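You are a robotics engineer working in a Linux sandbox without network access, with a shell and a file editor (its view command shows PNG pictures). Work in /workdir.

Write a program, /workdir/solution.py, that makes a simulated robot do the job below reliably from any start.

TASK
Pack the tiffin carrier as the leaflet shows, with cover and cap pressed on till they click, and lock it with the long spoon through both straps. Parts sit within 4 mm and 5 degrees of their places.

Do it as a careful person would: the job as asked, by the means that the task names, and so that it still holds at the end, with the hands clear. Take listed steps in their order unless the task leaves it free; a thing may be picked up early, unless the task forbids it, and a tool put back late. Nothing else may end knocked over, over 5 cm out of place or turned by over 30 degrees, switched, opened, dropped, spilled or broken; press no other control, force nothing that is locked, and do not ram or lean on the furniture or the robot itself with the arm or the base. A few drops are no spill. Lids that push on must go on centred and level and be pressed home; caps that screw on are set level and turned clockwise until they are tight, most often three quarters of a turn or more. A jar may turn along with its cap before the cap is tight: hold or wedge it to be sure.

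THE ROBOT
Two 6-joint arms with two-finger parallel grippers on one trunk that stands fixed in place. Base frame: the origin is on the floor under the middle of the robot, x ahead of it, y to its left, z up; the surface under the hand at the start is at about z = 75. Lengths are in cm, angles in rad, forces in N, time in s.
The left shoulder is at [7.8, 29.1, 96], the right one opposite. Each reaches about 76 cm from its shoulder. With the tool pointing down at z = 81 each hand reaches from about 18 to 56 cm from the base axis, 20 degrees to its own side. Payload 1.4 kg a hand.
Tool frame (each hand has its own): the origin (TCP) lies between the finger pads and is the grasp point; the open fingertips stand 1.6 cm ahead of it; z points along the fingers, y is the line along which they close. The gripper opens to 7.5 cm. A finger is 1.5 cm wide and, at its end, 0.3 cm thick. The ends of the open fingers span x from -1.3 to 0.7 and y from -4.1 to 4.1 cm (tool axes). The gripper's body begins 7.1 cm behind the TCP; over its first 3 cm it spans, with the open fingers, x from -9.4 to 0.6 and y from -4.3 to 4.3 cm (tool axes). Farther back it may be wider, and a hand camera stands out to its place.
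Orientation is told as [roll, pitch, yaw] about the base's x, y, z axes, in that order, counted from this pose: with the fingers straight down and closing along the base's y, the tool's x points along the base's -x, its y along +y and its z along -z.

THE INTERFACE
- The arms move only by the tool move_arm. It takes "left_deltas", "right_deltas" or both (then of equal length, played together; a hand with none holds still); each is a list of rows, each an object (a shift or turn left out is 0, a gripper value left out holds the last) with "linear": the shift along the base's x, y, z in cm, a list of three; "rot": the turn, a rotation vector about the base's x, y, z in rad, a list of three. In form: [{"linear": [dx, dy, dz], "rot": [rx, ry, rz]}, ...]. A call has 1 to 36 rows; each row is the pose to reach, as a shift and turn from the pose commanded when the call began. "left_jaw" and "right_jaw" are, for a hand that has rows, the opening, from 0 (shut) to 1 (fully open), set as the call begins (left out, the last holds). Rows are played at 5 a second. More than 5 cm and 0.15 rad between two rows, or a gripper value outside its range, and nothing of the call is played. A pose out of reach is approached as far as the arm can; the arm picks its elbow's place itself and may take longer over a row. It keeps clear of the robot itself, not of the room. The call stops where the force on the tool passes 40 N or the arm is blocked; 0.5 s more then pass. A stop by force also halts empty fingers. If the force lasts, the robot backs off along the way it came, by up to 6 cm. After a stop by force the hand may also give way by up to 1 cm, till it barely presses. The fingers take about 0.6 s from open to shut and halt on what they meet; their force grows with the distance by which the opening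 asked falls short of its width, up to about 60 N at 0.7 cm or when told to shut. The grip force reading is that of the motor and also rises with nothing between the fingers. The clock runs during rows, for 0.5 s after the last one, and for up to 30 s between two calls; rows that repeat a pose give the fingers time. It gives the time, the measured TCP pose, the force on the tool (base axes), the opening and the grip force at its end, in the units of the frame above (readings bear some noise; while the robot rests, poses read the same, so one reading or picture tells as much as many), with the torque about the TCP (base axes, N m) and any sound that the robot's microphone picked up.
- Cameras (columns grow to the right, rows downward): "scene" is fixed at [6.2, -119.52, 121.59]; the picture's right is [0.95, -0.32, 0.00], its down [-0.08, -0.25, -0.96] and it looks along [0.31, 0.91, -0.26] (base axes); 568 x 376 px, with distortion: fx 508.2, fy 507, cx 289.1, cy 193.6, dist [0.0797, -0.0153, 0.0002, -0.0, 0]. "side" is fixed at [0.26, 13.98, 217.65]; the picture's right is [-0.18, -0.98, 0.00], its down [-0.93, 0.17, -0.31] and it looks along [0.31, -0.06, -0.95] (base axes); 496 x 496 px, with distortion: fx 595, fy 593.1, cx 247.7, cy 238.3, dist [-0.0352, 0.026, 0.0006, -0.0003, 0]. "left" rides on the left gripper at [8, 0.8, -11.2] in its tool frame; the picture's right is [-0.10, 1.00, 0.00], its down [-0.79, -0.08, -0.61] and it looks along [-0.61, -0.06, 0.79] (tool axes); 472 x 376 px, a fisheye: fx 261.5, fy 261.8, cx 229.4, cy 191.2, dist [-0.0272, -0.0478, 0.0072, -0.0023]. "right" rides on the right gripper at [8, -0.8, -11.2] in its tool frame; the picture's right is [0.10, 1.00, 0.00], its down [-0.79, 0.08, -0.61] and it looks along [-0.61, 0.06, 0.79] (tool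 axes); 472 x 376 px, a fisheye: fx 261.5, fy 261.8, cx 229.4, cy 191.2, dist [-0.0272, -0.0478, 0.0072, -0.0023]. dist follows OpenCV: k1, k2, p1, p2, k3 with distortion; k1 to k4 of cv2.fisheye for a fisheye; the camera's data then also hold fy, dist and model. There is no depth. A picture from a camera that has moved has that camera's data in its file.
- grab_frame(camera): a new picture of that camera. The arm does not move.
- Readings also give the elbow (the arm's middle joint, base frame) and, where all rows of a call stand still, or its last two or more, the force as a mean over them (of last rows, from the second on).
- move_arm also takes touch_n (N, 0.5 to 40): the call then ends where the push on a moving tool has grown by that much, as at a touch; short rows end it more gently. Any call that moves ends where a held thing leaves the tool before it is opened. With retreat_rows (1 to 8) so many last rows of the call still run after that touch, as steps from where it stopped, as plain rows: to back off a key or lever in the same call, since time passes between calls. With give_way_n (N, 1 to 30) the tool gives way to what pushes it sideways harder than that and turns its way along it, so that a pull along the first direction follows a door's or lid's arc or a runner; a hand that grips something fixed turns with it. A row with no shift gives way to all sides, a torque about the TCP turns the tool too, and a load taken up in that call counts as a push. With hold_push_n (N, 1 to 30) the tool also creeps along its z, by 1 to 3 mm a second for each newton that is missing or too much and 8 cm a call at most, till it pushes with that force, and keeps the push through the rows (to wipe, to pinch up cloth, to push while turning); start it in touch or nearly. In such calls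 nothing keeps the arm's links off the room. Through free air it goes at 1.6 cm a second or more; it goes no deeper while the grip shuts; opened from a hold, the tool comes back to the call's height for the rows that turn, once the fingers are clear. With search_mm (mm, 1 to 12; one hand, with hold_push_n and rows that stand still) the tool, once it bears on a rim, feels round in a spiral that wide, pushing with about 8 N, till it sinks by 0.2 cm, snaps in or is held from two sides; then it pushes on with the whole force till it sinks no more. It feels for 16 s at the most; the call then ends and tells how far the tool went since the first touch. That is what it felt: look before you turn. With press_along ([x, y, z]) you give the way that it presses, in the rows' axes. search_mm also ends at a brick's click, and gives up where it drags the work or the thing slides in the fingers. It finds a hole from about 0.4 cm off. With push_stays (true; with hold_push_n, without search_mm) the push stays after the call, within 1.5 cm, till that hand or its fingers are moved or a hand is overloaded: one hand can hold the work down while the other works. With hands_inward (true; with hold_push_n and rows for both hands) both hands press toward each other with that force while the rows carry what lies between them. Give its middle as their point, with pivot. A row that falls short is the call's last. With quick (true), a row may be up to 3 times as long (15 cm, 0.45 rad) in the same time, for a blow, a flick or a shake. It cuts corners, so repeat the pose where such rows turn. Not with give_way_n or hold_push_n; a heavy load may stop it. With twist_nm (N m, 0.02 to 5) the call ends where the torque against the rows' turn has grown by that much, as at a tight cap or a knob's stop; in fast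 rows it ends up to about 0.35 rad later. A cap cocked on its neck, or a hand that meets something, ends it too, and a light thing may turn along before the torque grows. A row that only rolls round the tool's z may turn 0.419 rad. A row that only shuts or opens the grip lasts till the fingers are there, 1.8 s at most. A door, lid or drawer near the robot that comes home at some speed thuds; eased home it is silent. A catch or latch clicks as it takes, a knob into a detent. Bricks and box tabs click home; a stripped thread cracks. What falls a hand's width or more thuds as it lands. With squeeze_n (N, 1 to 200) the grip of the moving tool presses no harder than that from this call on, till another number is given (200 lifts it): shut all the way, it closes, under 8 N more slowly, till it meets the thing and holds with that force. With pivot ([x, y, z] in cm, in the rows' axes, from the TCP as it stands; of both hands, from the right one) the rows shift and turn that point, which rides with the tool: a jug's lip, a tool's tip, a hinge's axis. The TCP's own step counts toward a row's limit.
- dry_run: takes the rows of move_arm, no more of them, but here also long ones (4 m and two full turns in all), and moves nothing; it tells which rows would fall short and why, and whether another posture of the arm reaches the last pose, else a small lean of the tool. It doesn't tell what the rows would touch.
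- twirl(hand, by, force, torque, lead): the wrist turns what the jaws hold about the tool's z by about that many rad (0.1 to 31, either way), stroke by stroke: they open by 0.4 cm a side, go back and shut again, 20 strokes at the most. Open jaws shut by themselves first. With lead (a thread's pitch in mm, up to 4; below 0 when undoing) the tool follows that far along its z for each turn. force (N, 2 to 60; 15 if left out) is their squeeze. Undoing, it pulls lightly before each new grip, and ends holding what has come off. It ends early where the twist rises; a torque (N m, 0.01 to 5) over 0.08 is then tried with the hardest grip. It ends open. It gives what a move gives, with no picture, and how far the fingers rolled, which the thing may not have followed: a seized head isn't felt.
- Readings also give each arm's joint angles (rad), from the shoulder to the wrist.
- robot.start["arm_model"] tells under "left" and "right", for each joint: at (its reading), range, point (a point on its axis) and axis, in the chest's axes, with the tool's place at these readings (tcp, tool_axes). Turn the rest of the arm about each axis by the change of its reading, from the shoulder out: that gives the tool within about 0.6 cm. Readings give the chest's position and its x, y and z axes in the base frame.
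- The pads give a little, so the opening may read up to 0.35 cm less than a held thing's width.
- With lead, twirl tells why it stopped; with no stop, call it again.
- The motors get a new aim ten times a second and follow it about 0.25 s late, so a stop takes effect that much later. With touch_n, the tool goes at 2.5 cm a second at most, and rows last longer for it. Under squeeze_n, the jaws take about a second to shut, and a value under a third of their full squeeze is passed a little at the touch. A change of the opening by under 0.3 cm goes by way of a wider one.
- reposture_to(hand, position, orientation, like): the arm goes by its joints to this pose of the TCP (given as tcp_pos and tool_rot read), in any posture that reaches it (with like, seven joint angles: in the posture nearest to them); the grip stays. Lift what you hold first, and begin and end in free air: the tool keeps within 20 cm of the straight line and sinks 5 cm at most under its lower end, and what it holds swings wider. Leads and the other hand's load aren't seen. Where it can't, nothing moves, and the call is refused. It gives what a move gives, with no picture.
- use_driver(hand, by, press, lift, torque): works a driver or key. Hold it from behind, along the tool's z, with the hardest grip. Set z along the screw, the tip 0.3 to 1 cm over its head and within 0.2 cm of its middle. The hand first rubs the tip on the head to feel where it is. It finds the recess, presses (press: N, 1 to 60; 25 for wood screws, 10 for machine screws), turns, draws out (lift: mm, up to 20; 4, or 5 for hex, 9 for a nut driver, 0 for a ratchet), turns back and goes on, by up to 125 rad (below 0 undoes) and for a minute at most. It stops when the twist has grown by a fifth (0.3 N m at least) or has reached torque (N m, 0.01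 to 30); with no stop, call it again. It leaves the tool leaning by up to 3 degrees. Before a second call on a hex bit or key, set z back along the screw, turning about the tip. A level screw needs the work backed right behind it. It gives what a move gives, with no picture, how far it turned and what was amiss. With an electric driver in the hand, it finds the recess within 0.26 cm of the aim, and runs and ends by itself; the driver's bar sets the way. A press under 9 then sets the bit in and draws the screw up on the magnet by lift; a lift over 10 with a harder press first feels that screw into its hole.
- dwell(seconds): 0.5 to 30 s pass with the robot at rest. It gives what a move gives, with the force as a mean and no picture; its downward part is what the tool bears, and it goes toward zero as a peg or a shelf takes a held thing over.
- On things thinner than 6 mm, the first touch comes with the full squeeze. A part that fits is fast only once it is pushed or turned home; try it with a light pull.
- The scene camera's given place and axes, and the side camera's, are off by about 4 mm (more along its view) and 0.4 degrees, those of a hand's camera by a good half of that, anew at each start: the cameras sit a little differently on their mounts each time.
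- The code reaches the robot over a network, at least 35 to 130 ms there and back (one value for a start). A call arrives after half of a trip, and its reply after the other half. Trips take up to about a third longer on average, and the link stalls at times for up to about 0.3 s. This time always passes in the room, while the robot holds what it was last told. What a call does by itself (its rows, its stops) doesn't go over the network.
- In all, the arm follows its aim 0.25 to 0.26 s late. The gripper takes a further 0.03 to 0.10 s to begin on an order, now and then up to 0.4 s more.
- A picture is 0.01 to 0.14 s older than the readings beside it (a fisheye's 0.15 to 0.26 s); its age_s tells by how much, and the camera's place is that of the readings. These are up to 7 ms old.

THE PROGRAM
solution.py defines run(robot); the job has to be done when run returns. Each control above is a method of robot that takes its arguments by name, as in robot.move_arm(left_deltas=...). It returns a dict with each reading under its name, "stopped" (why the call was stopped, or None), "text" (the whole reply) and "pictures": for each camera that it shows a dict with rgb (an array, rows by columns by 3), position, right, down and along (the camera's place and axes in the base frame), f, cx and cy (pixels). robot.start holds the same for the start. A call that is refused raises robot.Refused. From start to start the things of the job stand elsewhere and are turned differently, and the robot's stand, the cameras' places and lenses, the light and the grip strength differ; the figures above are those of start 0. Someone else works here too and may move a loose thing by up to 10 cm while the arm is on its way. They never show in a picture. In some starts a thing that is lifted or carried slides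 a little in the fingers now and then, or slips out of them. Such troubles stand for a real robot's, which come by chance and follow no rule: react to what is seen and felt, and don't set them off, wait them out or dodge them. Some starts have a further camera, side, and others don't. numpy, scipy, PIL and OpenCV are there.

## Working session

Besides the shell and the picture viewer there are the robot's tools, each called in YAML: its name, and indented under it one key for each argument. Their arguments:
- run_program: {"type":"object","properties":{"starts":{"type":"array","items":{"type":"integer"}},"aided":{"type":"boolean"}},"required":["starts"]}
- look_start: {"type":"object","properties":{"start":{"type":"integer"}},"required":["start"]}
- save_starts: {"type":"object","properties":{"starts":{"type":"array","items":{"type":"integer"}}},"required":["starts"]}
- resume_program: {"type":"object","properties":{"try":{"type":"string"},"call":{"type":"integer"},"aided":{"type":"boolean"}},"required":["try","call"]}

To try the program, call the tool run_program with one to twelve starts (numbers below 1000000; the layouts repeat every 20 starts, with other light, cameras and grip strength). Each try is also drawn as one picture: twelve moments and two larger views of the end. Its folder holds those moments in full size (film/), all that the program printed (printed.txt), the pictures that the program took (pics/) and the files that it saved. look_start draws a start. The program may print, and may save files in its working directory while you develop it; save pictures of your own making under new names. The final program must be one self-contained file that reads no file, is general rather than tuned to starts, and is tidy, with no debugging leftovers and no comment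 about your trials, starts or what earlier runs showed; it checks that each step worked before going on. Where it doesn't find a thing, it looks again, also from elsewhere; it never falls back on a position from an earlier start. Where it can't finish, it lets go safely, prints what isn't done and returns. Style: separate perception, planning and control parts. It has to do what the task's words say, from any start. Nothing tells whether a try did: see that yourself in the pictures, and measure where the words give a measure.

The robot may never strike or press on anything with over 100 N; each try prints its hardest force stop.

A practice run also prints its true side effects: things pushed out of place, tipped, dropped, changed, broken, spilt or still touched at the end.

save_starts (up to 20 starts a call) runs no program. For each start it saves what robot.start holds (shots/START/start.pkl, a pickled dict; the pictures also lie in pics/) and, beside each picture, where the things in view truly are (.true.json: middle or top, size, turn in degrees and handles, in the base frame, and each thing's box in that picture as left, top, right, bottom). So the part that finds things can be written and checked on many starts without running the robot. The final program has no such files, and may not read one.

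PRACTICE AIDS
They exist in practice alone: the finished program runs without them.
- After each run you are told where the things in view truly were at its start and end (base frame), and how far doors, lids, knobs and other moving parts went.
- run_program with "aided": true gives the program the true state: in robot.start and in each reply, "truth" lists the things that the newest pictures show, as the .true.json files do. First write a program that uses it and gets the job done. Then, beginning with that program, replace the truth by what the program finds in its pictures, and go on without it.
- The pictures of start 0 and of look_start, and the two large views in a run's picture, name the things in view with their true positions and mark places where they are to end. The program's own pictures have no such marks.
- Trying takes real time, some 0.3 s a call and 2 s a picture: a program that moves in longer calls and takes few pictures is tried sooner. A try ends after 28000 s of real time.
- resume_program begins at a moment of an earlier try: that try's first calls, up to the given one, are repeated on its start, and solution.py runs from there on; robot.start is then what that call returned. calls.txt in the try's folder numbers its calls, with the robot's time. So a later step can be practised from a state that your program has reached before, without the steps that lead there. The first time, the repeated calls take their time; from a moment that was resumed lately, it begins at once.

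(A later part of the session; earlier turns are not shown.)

```bash
cd /workdir; wc -l src/*.py; cat src/a_geometry.py src/b_shapes.py src/c_models.py
```

```text
   120 src/a_geometry.py
   182 src/b_shapes.py
   214 src/c_models.py
   203 src/d_fit.py
    98 src/e_kinematics.py
   275 src/f_world.py
   292 src/g_find.py
   139 src/h_grips.py
   479 src/i_plan.py
   141 src/k_arm.py
   166 src/l_rig.py
   132 src/m_watch.py
   139 src/n_fitting.py
   163 src/o_handling.py
   115 src/p_job.py
  2858 total
import copy
import functools
import itertools
import re

import numpy as np
import cv2
from scipy.sparse import csr_matrix
from scipy.sparse.csgraph import dijkstra
from scipy.spatial import ConvexHull, KDTree
from scipy.spatial.transform import Rotation

# ======================================================================================
# Geometry: poses are 4x4 matrices, twists are (shift, turn) in the pose's own axes.
# ======================================================================================

X, Y, Z = np.eye(3)
TOOL_DOWN = np.diag([-1.0, 1.0, -1.0])


def unit(v):
    return v / (np.linalg.norm(v, axis=-1, keepdims=True) + 1e-12)


def skew(v):
    return np.array([[0, -v[2], v[1]], [v[2], 0, -v[0]], [-v[1], v[0], 0]])


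def turn(w):
    angle = float(np.sqrt(np.dot(w, w)))
    if angle < 1e-12:
        return np.eye(3)
    k = skew(np.asarray(w) / angle)
    return np.eye(3) + np.sin(angle) * k + (1 - np.cos(angle)) * k @ k


def turn_of(R):
    v = 0.5 * np.array([R[2, 1] - R[1, 2], R[0, 2] - R[2, 0], R[1, 0] - R[0, 1]])
    sin, cos = float(np.sqrt(v @ v)), 0.5 * (np.trace(R) - 1)
    if cos < -0.9:
        return Rotation.from_matrix(R).as_rotvec()
    return v if sin < 1e-9 else v * (np.arctan2(sin, cos) / sin)


def pose(position=(0, 0, 0), R=None):
    T = np.eye(4)
    T[:3, 3] = position
    if R is not None:
        T[:3, :3] = R
    return T


def poses_of(positions, turns):
    poses = np.zeros(turns.shape[:-2] + (4, 4))
    poses[..., :3, :3], poses[..., :3, 3], poses[..., 3, 3] = turns, positions, 1
    return poses


def upright(position, yaw):
    return pose(position, turn(Z * yaw))


def inverse(T):
    return pose(-T[:3, :3].T @ T[:3, 3], T[:3, :3].T)


def apply(T, points):
    return np.asarray(points, float) @ T[:3, :3].T + T[:3, 3]


def twisted(T, twist):
    return T @ pose(twist[:3], turn(twist[3:]))


def twist_between(A, B):
    D = inverse(A) @ B
    return np.concatenate([D[:3, 3], turn_of(D[:3, :3])])


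def adjoint(T):
    R = T[:3, :3]
    A = np.zeros((6, 6))
    A[:3, :3] = A[3:, 3:] = R
    A[:3, 3:] = skew(T[:3, 3]) @ R
    return A


def shifted(T, shift):
    return pose(T[:3, 3] + shift, T[:3, :3])


def blend(A, B, s):
    w = turn_of(B[:3, :3] @ A[:3, :3].T)
    return pose(A[:3, 3] + s * (B[:3, 3] - A[:3, 3]), turn(s * w) @ A[:3, :3])


def yaw_of(T):
    return float(np.arctan2(T[1, 0], T[0, 0]))


def tilt_of(T):
    return float(np.arccos(np.clip(T[2, 2], -1, 1)))


def wrap(angle, period=2 * np.pi):
    return (angle + period / 2) % period - period / 2


def tool_axes(yaw, lean=0.0, roll=0.0):
    """Fingers down, then leaning toward the heading 'yaw' about the closing line."""
    return turn(Z * yaw) @ turn(-Y * lean) @ turn(X * roll) @ TOOL_DOWN


def ring(radius, z, count):
    a = (np.arange(count) + 0.5) * (2 * np.pi / count)
    return np.stack([radius * np.cos(a), radius * np.sin(a), np.full(count, float(z))], -1)


def corners(xs, ys, zs):
    return np.stack(np.meshgrid(xs, ys, zs, indexing='ij'), -1).reshape(-1, 3).astype(float)


# ======================================================================================
# Perception 1: the shapes of the parts, as solids that hide and as edges that show.
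# ======================================================================================

ANY, DARK, ORANGE, GREEN, BLUE, RED, YELLOW, WOOD = range(8)


BODY, EARS, REST = range(3)


class Wall:
    """Thin upright tube."""

    def __init__(self, radius, low, high):
        self.radius, self.low, self.high = radius, low, high

    def hides(self, points, eye, margin):
        d = eye - points
        a = (d[:, :2] ** 2).sum(1) + 1e-12
        b = (points[:, :2] * d[:, :2]).sum(1)
        square = b * b - a * ((points[:, :2] ** 2).sum(1) - self.radius ** 2)
        root = np.sqrt(np.maximum(square, 0))
        hit = np.zeros(len(points), bool)
        for t in ((-b - root) / a, (-b + root) / a):
            z = points[:, 2] + t * d[:, 2]
            hit |= (square > 0) & (t > 0.004) & (t < 1) & (z > self.low) & (z < self.high + 2 * margin)
        return hit


class Disc:
    def __init__(self, radius, z):
        self.radius, self.z = radius, z

    def hides(self, points, eye, margin):
        d = eye - points
        t = (self.z - points[:, 2]) / (d[:, 2] + 1e-12)
        at = points[:, :2] + t[:, None] * d[:, :2]
        return (t > 0.004) & (t < 1) & ((at ** 2).sum(1) < self.radius ** 2)


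class Block:
    """Convex solid."""

    def __init__(self, points):
        self.points = np.asarray(points, float)
        self.hull = ConvexHull(self.points)
        self.planes = np.unique(np.round(self.hull.equations, 6), axis=0)

    def hides(self, points, eye, margin):
        start = points @ self.planes[:, :3].T + self.planes[:, 3] - margin
        slope = (eye - points) @ self.planes[:, :3].T + 1e-12
        t = -start / slope
        enter = np.maximum(np.where(slope < 0, t, 0).max(1), 0)
        leave = np.minimum(np.where(slope > 0, t, 1).min(1), 1)
        return enter < leave

    def edges(self):
        """Each sharp edge with the outward normals of its two faces."""
        hull = self.hull
        for i, simplex in enumerate(hull.simplices):
            for k, j in enumerate(hull.neighbors[i]):
                if j > i and hull.equations[i, :3] @ hull.equations[j, :3] < 0.995:
                    a, b = self.points[np.delete(simplex, k)]
                    yield a, b, hull.equations[i, :3], hull.equations[j, :3]


class Edges:
    """Points on edges, each with its direction, its outward side, colour, weight and group."""

    def __init__(self, points, along, outward, colour=ANY, weight=1.0, group=0):
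        n = len(points)
        self.points = points
        self.along = np.broadcast_to(along, (n, 3))
        self.outward = np.broadcast_to(outward, (n, 3))
        self.colour, self.weight, self.group = (np.broadcast_to(v, n) for v in (colour, weight, group))

    def fields(self):
        return self.points, self.along, self.outward, self.colour, self.weight, self.group

    def __getitem__(self, keep):
        return Edges(*(f[keep] for f in self.fields()))

    def __len__(self):
        return len(self.points)

    @staticmethod
    def join(parts):
        return Edges(*(np.concatenate(f) for f in zip(*(p.fields() for p in parts))))


def spaced(a, b, step, margin=0.12):
    a, b = np.asarray(a, float), np.asarray(b, float)
    length = np.linalg.norm(b - a)
    count = max(1, int(round(length / step)))
    inner = max(length - 2 * margin, 0.2 * length) / length
    s = 0.5 + ((np.arange(count) + 0.5) / count - 0.5) * inner
    return a + s[:, None] * (b - a)


def circle(radius, z, count, side=None, **style):
    """A round edge; with side 'near' or 'far', only the half that faces the eye or not."""
    out = ring(1, 0, count)
    edges = Edges(ring(radius, z, count), np.cross(Z, out), out, **style)
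    if side is None:
        return lambda eye: edges
    sign = 1 if side == 'near' else -1
    return lambda eye: edges[sign * (out @ eye - radius) > 0.03 * np.linalg.norm(eye)]


def end(radius, z, up, count, crease=0.0, **style):
    """A cylinder's end that faces up (1) or down (-1): its half of the outline and, with some weight, the crease before it."""
    far, near = (circle(radius, z, count, side, **style) for side in ('far', 'near'))
    creases = [circle(radius, z, count, 'near', weight=crease, group=REST)] * (crease > 0)
    return lambda eye: near(eye) if up * (eye[2] - z) < 0 else Edges.join([part(eye) for part in [far] + creases])


def from_above(outline):
    return lambda eye: outline(eye)[np.full(len(outline(eye)), unit(eye)[2] > 0.35)]


def wire(points, along, radius, **style):
    """Both outlines of a round wire."""
    def seen(eye):
        out = unit(np.cross(along, eye - points))
        return Edges.join([Edges(points + s * radius * out, along, s * out, **style) for s in (1, -1)])
    return seen


def hoop(radius, z, thickness, count, **style):
    return wire(ring(radius, z, count), np.cross(Z, ring(1, 0, count)), thickness, **style)


def flanks(radius, low, high, count, **style):
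    """The two upright outlines of a cylinder."""
    def seen(eye):
        spread = np.arccos(min(1.0, radius / (np.hypot(eye[0], eye[1]) + 1e-9)))
        parts = []
        for a in np.arctan2(eye[1], eye[0]) + np.array([spread, -spread]):
            out = np.array([np.cos(a), np.sin(a), 0])
            points = radius * out + np.linspace(low, high, count)[:, None] * Z
            parts.append(Edges(points, Z, out, **style))
        return Edges.join(parts)[np.full(2 * count, spread > 0.6)]
    return seen


def ellipsoid(centre, radii, count, **style):
    centre, radii = np.asarray(centre, float), np.asarray(radii, float)

    def seen(eye):
        e = (eye - centre) / radii
        u = unit(np.cross(e, X + 0.3 * Y))
        v = unit(np.cross(e, u))
        c = ring(1, 0, count)
        on = e / (e @ e) + np.sqrt(1 - 1 / (e @ e)) * (c[:, :1] * u + c[:, 1:2] * v)
        return Edges(centre + on * radii, unit((c[:, :1] * v - c[:, 1:2] * u) * radii), unit(on / radii), **style)
    return seen


def facets(edges, step, crease=0.4, keep=None, hole=False, weight=1.0, **style):
    """Edges between flat faces: outlines count fully, creases between two lit faces less."""
    rows = [(p, unit(b - a), n, m) for a, b, n, m in edges for p in spaced(a, b, step)]
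    points, along, first, second = (np.array(c) for c in zip(*rows))
    if keep is not None:
        chosen = keep(points)
        points, along, first, second = points[chosen], along[chosen], first[chosen], second[chosen]

    def seen(eye):
        ray = unit(eye - points)
        f, g = (ray * first).sum(1), (ray * second).sum(1)
        outline, fold = f * g < 0, np.minimum(f, g) > (0.3 if hole else 0.35)
        weights = weight * np.where(outline, 1.0, crease)
        return Edges(points, along, first + second, weight=weights, **style)[outline | (fold & (crease > 0))]
    return seen


def hole_edges(points, axis):
    """The two mouths of a square hole that runs along an axis."""
    for a, b, n, m in Block(points).edges():
        if abs(unit(b - a) @ axis) < 0.5:
            yield (a, b, n, -m) if abs(n @ axis) > 0.5 else (a, b, -n, m)


class Patch:
    """Points of one colour: log red/green, log green/blue and log light against white, each with its spread."""

    def __init__(self, points, shade, normals=Z):
        self.points, self.normals = points, np.broadcast_to(normals, points.shape)
        self.mean, self.spread = np.array(shade, np.float32)

    def facing(self, eye):
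        return (unit(eye - self.points) * self.normals).sum(1) > 0.45

    def likeness(self, tones):
        return 1 / (1 + np.square((tones - self.mean) / self.spread).sum(-1) ** 2)


class Shape:
    """Outlines to fit, solids that hide, patches to recognise it by, and a flat sketch to search with."""

    def __init__(self, outlines, solids, patches=(), sketch=()):
        self.outlines, self.solids, self.patches, self.sketch = outlines, solids, patches, sketch

    def hides(self, points, eye, margin=-0.02):
        hidden = np.zeros(len(points), bool)
        for solid in self.solids:
            hidden |= solid.hides(points, eye, margin)
        return hidden

    def edges(self, eye):
        edges = Edges.join([outline(eye) for outline in self.outlines])
        return edges[~self.hides(edges.points, eye)]


# Each part's origin is the middle of its underside, with x through its ears or straps.
TINS, BOARDS = ('dal', 'rice', 'bread'), ('board1', 'board2')
TABLE, BOARD, BOARD_HALF = 75.0, 0.8, np.array([16, 11.5])
TIN_RADIUS, TIN_HEIGHT, TIN_EARS = 4.77, 4.0, (2.83, 3.41)
LID_RADIUS, LID_EARS, LID_BAR = 4.8, (0.15, 0.7), 3.5
PLATE_RADIUS, PLATE, STRAP_FACES, STRAP_HALF, STRAP_TOP, SLOT = 5.0, 0.3, (5.49, 5.76), 0.86, 15.22, (13.42, 14.04)
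COVER_RADIUS, COVER_HEIGHT, KNOB_RADIUS, KNOB_TOP = 4.45, 0.41, 0.87, 1.39
CAP_RADIUS, CAP_HEIGHT, POT_RADIUS, POT_HEIGHT, RING_TOP = 2.1, 0.95, 1.8, 2.55, 0.95
SPOON_REST, SPOON_TIP, BOWL, BOWL_RADII = 2.18, -8.95, np.array([6.8, 0, -0.2]), np.array([2.19, 1.51, 0.35])
SPOON_LYING = pose(Z * 0.37, turn(Y * -0.028))

SHADES = {'dal': [(0.22, 0.85, -0.15), (0.14, 0.45, 0.6)], 'cream': [(0.01, 0.05, 0.03), (0.1, 0.11, 0.5)],
          'orange': [(0.52, 0.6, 0.05), (0.18, 0.32, 0.6)], 'knob': [(-0.38, 0.25, -0.45), (0.28, 0.22, 0.6)],
          'pickle': [(0.5, 0.22, -0.65), (0.36, 0.28, 0.9)], 'steel': [(0.01, 0.02, -0.15), (0.14, 0.16, 0.9)],
          'blue': [(-0.26, -0.36, -0.2), (0.18, 0.18, 0.7)], 'wood': [(0.17, 0.28, -0.1), (0.1, 0.12, 0.6)],
          'green': [(-0.17, 0.3, -0.85), (0.2, 0.28, 0.65)], 'yellow': [(0.12, 0.52, -0.33), (0.16, 0.36, 0.6)],
          'red': [(0.5, 0.22, -0.62), (0.33, 0.3, 0.65)], 'dim orange': [(0.52, 0.6, -0.4), (0.22, 0.38, 1.0)],
          'mirror': [(0.04, 0.08, -0.35), (0.2, 0.25, 1.1)]}


def dots(inner, outer, z):
    return np.vstack([ring(radius, z, 7 + 2 * i) for i, radius in enumerate(np.linspace(inner, outer, 3))])


def round_sketch(radius, z, count=24):
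    return ring(radius, z, count), ring(1, 0, count)


def ears(low, high):
    outlines, solids = [], []
    for s in (1, -1):
        def box(x0, x1, y0, y1):
            return corners((s * x0, s * x1), (y0, y1), (low, high))
        style = dict(weight=0.7, group=EARS)
        outlines += [facets(Block(box(4.5, 6.17, -1.3, 1.3)).edges(), 0.22, keep=lambda p: np.abs(p[:, 0]) > 4.9, **style),
                     facets(hole_edges(box(5.35, 5.89, -1, 1), Z), 0.22, crease=1.0, hole=True, **style)]
        solids += [Block(box(*span)) for span in ((4.6, 5.35, -1.3, 1.3), (5.88, 6.17, -1.3, 1.3),
                                                  (4.7, 6.17, 1, 1.3), (4.7, 6.17, -1.3, -1))]
    return outlines, solids


def tin_shape(colour, shade, filling):
    outlines, solids = ears(*TIN_EARS)
    outlines += [hoop(4.66, TIN_HEIGHT - 0.13, 0.14, 64, colour=DARK),
                 circle(TIN_RADIUS, 0.22, 56, 'near', colour=colour, weight=0.6, group=REST),
                 flanks(TIN_RADIUS, 0.5, 2.6, 5, colour=colour, weight=0.6, group=REST)]
    solids += [Wall(TIN_RADIUS - 0.12, 0.2, TIN_HEIGHT - 0.28), Disc(TIN_RADIUS - 0.15, 0.2)]
    return Shape(outlines, solids, filling + [wall_patch(TIN_RADIUS, (0.9, 1.9), shade)], round_sketch(4.66, TIN_HEIGHT - 0.13))


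def lid_shape():
    outlines, solids = ears(*LID_EARS)
    rim = circle(LID_RADIUS, 0.45, 80, colour=BLUE)(Z)
    rim = rim[np.abs(rim.points[:, 1]) > 1.5]
    outlines += [lambda eye: rim, wire(spaced((0, -1.3, LID_BAR), (0, 1.3, LID_BAR), 0.3), Y, 0.39, group=EARS)]
    outlines += [wire(spaced((0, y, 1.5), (0, y, 2.4), 0.3), Z, 0.39, weight=0.4, group=REST) for y in (2.0, -2.0)]
    solids += [Disc(LID_RADIUS - 0.05, 0.45), Disc(3.2, 0.85),
               Block(corners((-0.27, 0.27), (-2.2, 2.2), (LID_BAR - 0.27, LID_BAR + 0.27)))]
    return Shape(outlines, solids, [Patch(dots(2.6, 4.1, 0.9), SHADES['blue'])], round_sketch(LID_RADIUS, 0.45))


def frame_shape():
    top = circle(PLATE_RADIUS, PLATE, 72)(Z)
    top = top[np.abs(top.points[:, 1]) > 1.0]
    outlines = [lambda eye: top, circle(PLATE_RADIUS, 0, 72, 'near', weight=0.5)]
    solids = [Disc(PLATE_RADIUS - 0.05, PLATE)]
    for s in (1, -1):
        xs, ys = s * np.array(STRAP_FACES), (-STRAP_HALF, STRAP_HALF)
        tip = corners(xs, (-0.39, 0.39), (STRAP_TOP,))
        whole = Block(np.vstack([corners(xs, ys, (0, 14.45)), tip]))
        outlines += [facets(whole.edges(), 0.55, keep=lambda p: (p[:, 2] > 0.4) & (p[:, 2] < 13), group=REST),
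                     facets(whole.edges(), 0.22, keep=lambda p: p[:, 2] >= 13, group=EARS),
                     facets(hole_edges(corners(xs, (-0.52, 0.52), SLOT), X), 0.22, crease=0.7, hole=True, group=EARS)]
        solids += [Block(corners(xs, ys, (0, SLOT[0]))), Block(np.vstack([corners(xs, ys, (SLOT[1], 14.45)), tip]))]
        solids += [Block(corners(xs, (t * 0.52, t * STRAP_HALF), (13, 14.3))) for t in (1, -1)]
    return Shape(outlines, solids, [Patch(dots(1, 4, PLATE), SHADES['steel'])], round_sketch(PLATE_RADIUS, PLATE))


def can(radius, low, high, count, **style):
    return [end(radius, high, 1, count, **style), end(radius, low, -1, count, **style), flanks(radius, low + 0.25, high - 0.25, 3, **style)]


def wall_patch(radius, heights, shade):
    return Patch(np.vstack([ring(radius, z, 28) for z in heights]), SHADES[shade], np.tile(ring(1, 0, 28), (len(heights), 1)))


def cover_shape():
    outlines = can(KNOB_RADIUS, COVER_HEIGHT, KNOB_TOP, 24, colour=GREEN) + [circle(COVER_RADIUS, COVER_HEIGHT, 64, group=REST)]
    solids = [Disc(COVER_RADIUS - 0.05, COVER_HEIGHT - 0.02), Wall(KNOB_RADIUS - 0.05, 0, KNOB_TOP), Disc(KNOB_RADIUS - 0.05, KNOB_TOP - 0.02)]
    patches = [Patch(dots(0.1, 0.5, KNOB_TOP), SHADES['knob']), Patch(dots(2.2, 3.7, COVER_HEIGHT), SHADES['cream'])]
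    return Shape(outlines, solids, patches, round_sketch(COVER_RADIUS, COVER_HEIGHT))


def cap_shape():
    outlines = [end(2.05, CAP_HEIGHT, 1, 48, 0.4, colour=ORANGE), end(2.09, 0, -1, 48, colour=ORANGE), flanks(2.09, 0.25, 0.75, 3, colour=ORANGE),
                circle(1.8, 0.01, 44, weight=0.7, group=EARS)]
    solids = [Wall(2.0, 0, CAP_HEIGHT), Disc(2.0, CAP_HEIGHT - 0.02)]
    patches = [Patch(dots(0.4, 1.6, CAP_HEIGHT), SHADES['orange']), Patch(dots(0.4, 1.5, 0), SHADES['dim orange'], -Z),
               wall_patch(CAP_RADIUS, (0.5,), 'dim orange')]
    return Shape(outlines, solids, patches, round_sketch(CAP_RADIUS, 0.6))


def pot_shape():
    outlines = can(POT_RADIUS, 0, POT_HEIGHT - 0.07, 36, weight=0.5, group=REST) + [from_above(circle(1.65, POT_HEIGHT, 44, colour=RED))]
    solids = [Wall(POT_RADIUS - 0.05, 0, POT_HEIGHT - 0.1), Disc(1.6, 2.0), Disc(POT_RADIUS - 0.05, 0.02)]
    patches = [Patch(dots(0.3, 1.1, POT_HEIGHT), SHADES['pickle']), Patch(dots(0.3, 1.4, 0), SHADES['mirror'], -Z),
               wall_patch(POT_RADIUS, (0.7, 1.8), 'mirror')]
    return Shape(outlines, solids, patches, round_sketch(1.65, POT_HEIGHT))


def spoon_shape():
    def border(z, weight):
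        parts = []
        for s in (1, -1):
            tip, shoulder, neck = np.array([(SPOON_TIP, s * 0.16, z), (-8.1, s * 0.375, z), (4.4, s * 0.375, z)])
            parts += [Edges(spaced(shoulder, neck, 0.45), X, s * Y, weight=weight),
                      Edges(spaced(tip, shoulder, 0.2), unit(shoulder - tip), s * Y, weight=weight, group=EARS),
                      Edges(tip[None] * (1, 0.3, 1), Y, -X, weight=weight, group=EARS)]
        return Edges.join(parts)
    upper, lower = border(0.125, 1.0), border(-0.125, 0.3)
    outlines = [lambda eye: upper, lambda eye: lower[(unit(eye - lower.points) * lower.outward).sum(1) > 0.55],
                ellipsoid(BOWL + Z * 0.2, BOWL_RADII, 36, group=REST)]
    stem = Block(corners((-8.6, 4.8), (-0.3, 0.3), (-0.1, 0.1)))
    bowl = Block(np.vstack([ring(0.93, 0.57, 12), Z * 1.4, -Z * 0.9]) * BOWL_RADII + BOWL)
    patch = Patch(np.vstack([spaced((-8, 0, 0.15), (4, 0, 0.15), 1.0), ring(0.7, 0.35, 10) + BOWL]), SHADES['steel'])
    sides = np.vstack([spaced((-8.4, y, 0), (4.4, y, 0), 1.4) for y in (0.4, -0.4)])
    sketch = (np.vstack([sides, ring(1, 0, 14) * BOWL_RADII + BOWL]),
              np.vstack([np.tile(Y, (len(sides), 1)), unit(ring(1, 0, 14) / BOWL_RADII)]))
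    return Shape(outlines, [stem, bowl], [patch], sketch)


def board_shape():
    (a, b), top = BOARD_HALF, BOARD
    slab = Block(corners((-a, a), (-b, b), (0, top)))
    patch = Patch(corners(np.linspace(1 - a, a - 1, 6), np.linspace(1 - b, b - 1, 5), (top,)), SHADES['wood'])
    long = np.vstack([spaced((-a, y, top), (a, y, top), 3.5) for y in (b, -b)])
    short = np.vstack([spaced((x, -b, top), (x, b, top), 3.5) for x in (a, -a)])
    sketch = np.vstack([long, short]), np.vstack([np.tile(Y, (len(long), 1)), np.tile(X, (len(short), 1))])
    return Shape([facets(slab.edges(), 1.0, crease=0, colour=WOOD)], [slab], [patch], sketch)


SHAPES = {'frame': frame_shape(), 'lid': lid_shape(), 'cover': cover_shape(), 'cap': cap_shape(), 'pot': pot_shape(),
          'dal': tin_shape(GREEN, 'green', [Patch(dots(1, 3, 2.1), SHADES['dal'])]),
          'rice': tin_shape(YELLOW, 'yellow', [Patch(dots(1, 3.3, 2.1), SHADES['cream'])]),
          'bread': tin_shape(RED, 'red', [Patch(dots(0.4, 1.4, 0.4), SHADES['steel'])]),
          'spoon': spoon_shape(), 'board1': board_shape(), 'board2': board_shape()}
RADII = {'frame': PLATE_RADIUS, 'lid': LID_RADIUS, 'cover': COVER_RADIUS, 'cap': CAP_RADIUS, 'pot': POT_RADIUS,
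         'spoon': BOWL_RADII[1], **{tin: TIN_RADIUS for tin in TINS}}
HEIGHTS = {'cap': CAP_HEIGHT, 'pot': POT_HEIGHT}
ROUND, ROLLING, EARED, PRESSED = ('cover', 'cap', 'pot'), ('cap', 'pot'), TINS + ('lid',), ('cover', 'cap')
ORDER = ('dal', 'cover', 'rice', 'bread', 'pot', 'cap', 'lid', 'spoon')
SEATS = {'cover': ('dal', (0, 0, 2.3)), 'pot': ('bread', (0, 0, 0.4)), 'cap': ('pot', (0, 0, 1.9)), 'spoon': ('frame', (1.47, 0, sum(SLOT) / 2)),
         **{name: ('frame', (0, 0, 0.4 + level * TIN_HEIGHT)) for level, name in enumerate(EARED)}}


def seat_height(name):
    """How high over the frame's underside a part belongs."""
    return 0.0 if name == 'frame' else seat_height(SEATS[name][0]) + SEATS[name][1][2]


def overturn(name):
    """The change of pose that stands a cap or pot on its head in the same place."""
    return pose(Z * HEIGHTS[name], turn(X * np.pi))


def hand_solids(opening):
    """The gripper in its own axes: both fingers first, then the rail, the motor, the camera's rod and the camera."""
    return gripper_at(round(opening * 10) / 10)


@functools.lru_cache(None)
def gripper_at(opening):
    solids = []
    for s in (1, -1):
        def level(x, thickness, z):
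            return corners((x, 0.7), (s * opening / 2, s * (opening / 2 + thickness)), (z,))
        solids += [Block(np.vstack([level(-0.5, 0.3, 1.6), level(-2.9, 0.9, -1.0)])),
                   Block(np.vstack([level(-2.9, 0.9, -1.0), level(-5.2, 1.8, -3.3), level(-9.4, 2.7, -5.4), level(-9.4, 2.7, -6.4)]))]
    return solids + [Block(corners((-9.5, 0.7), (-4.3, 4.3), (-8.9, -5.6))), Block(corners((-9, -1.6), (-2.9, 2.9), (-11, -8.9))),
                     Block(corners((-7.3, -1.5), (-2.9, 2.9), (-26, -11))), Block(corners((-1.6, 6.5), (-1.2, 1.2), (-12.2, -10.8))),
                     Block(corners((6.2, 9.8), (-2.2, 2.2), (-12.9, -9.5)))]
```

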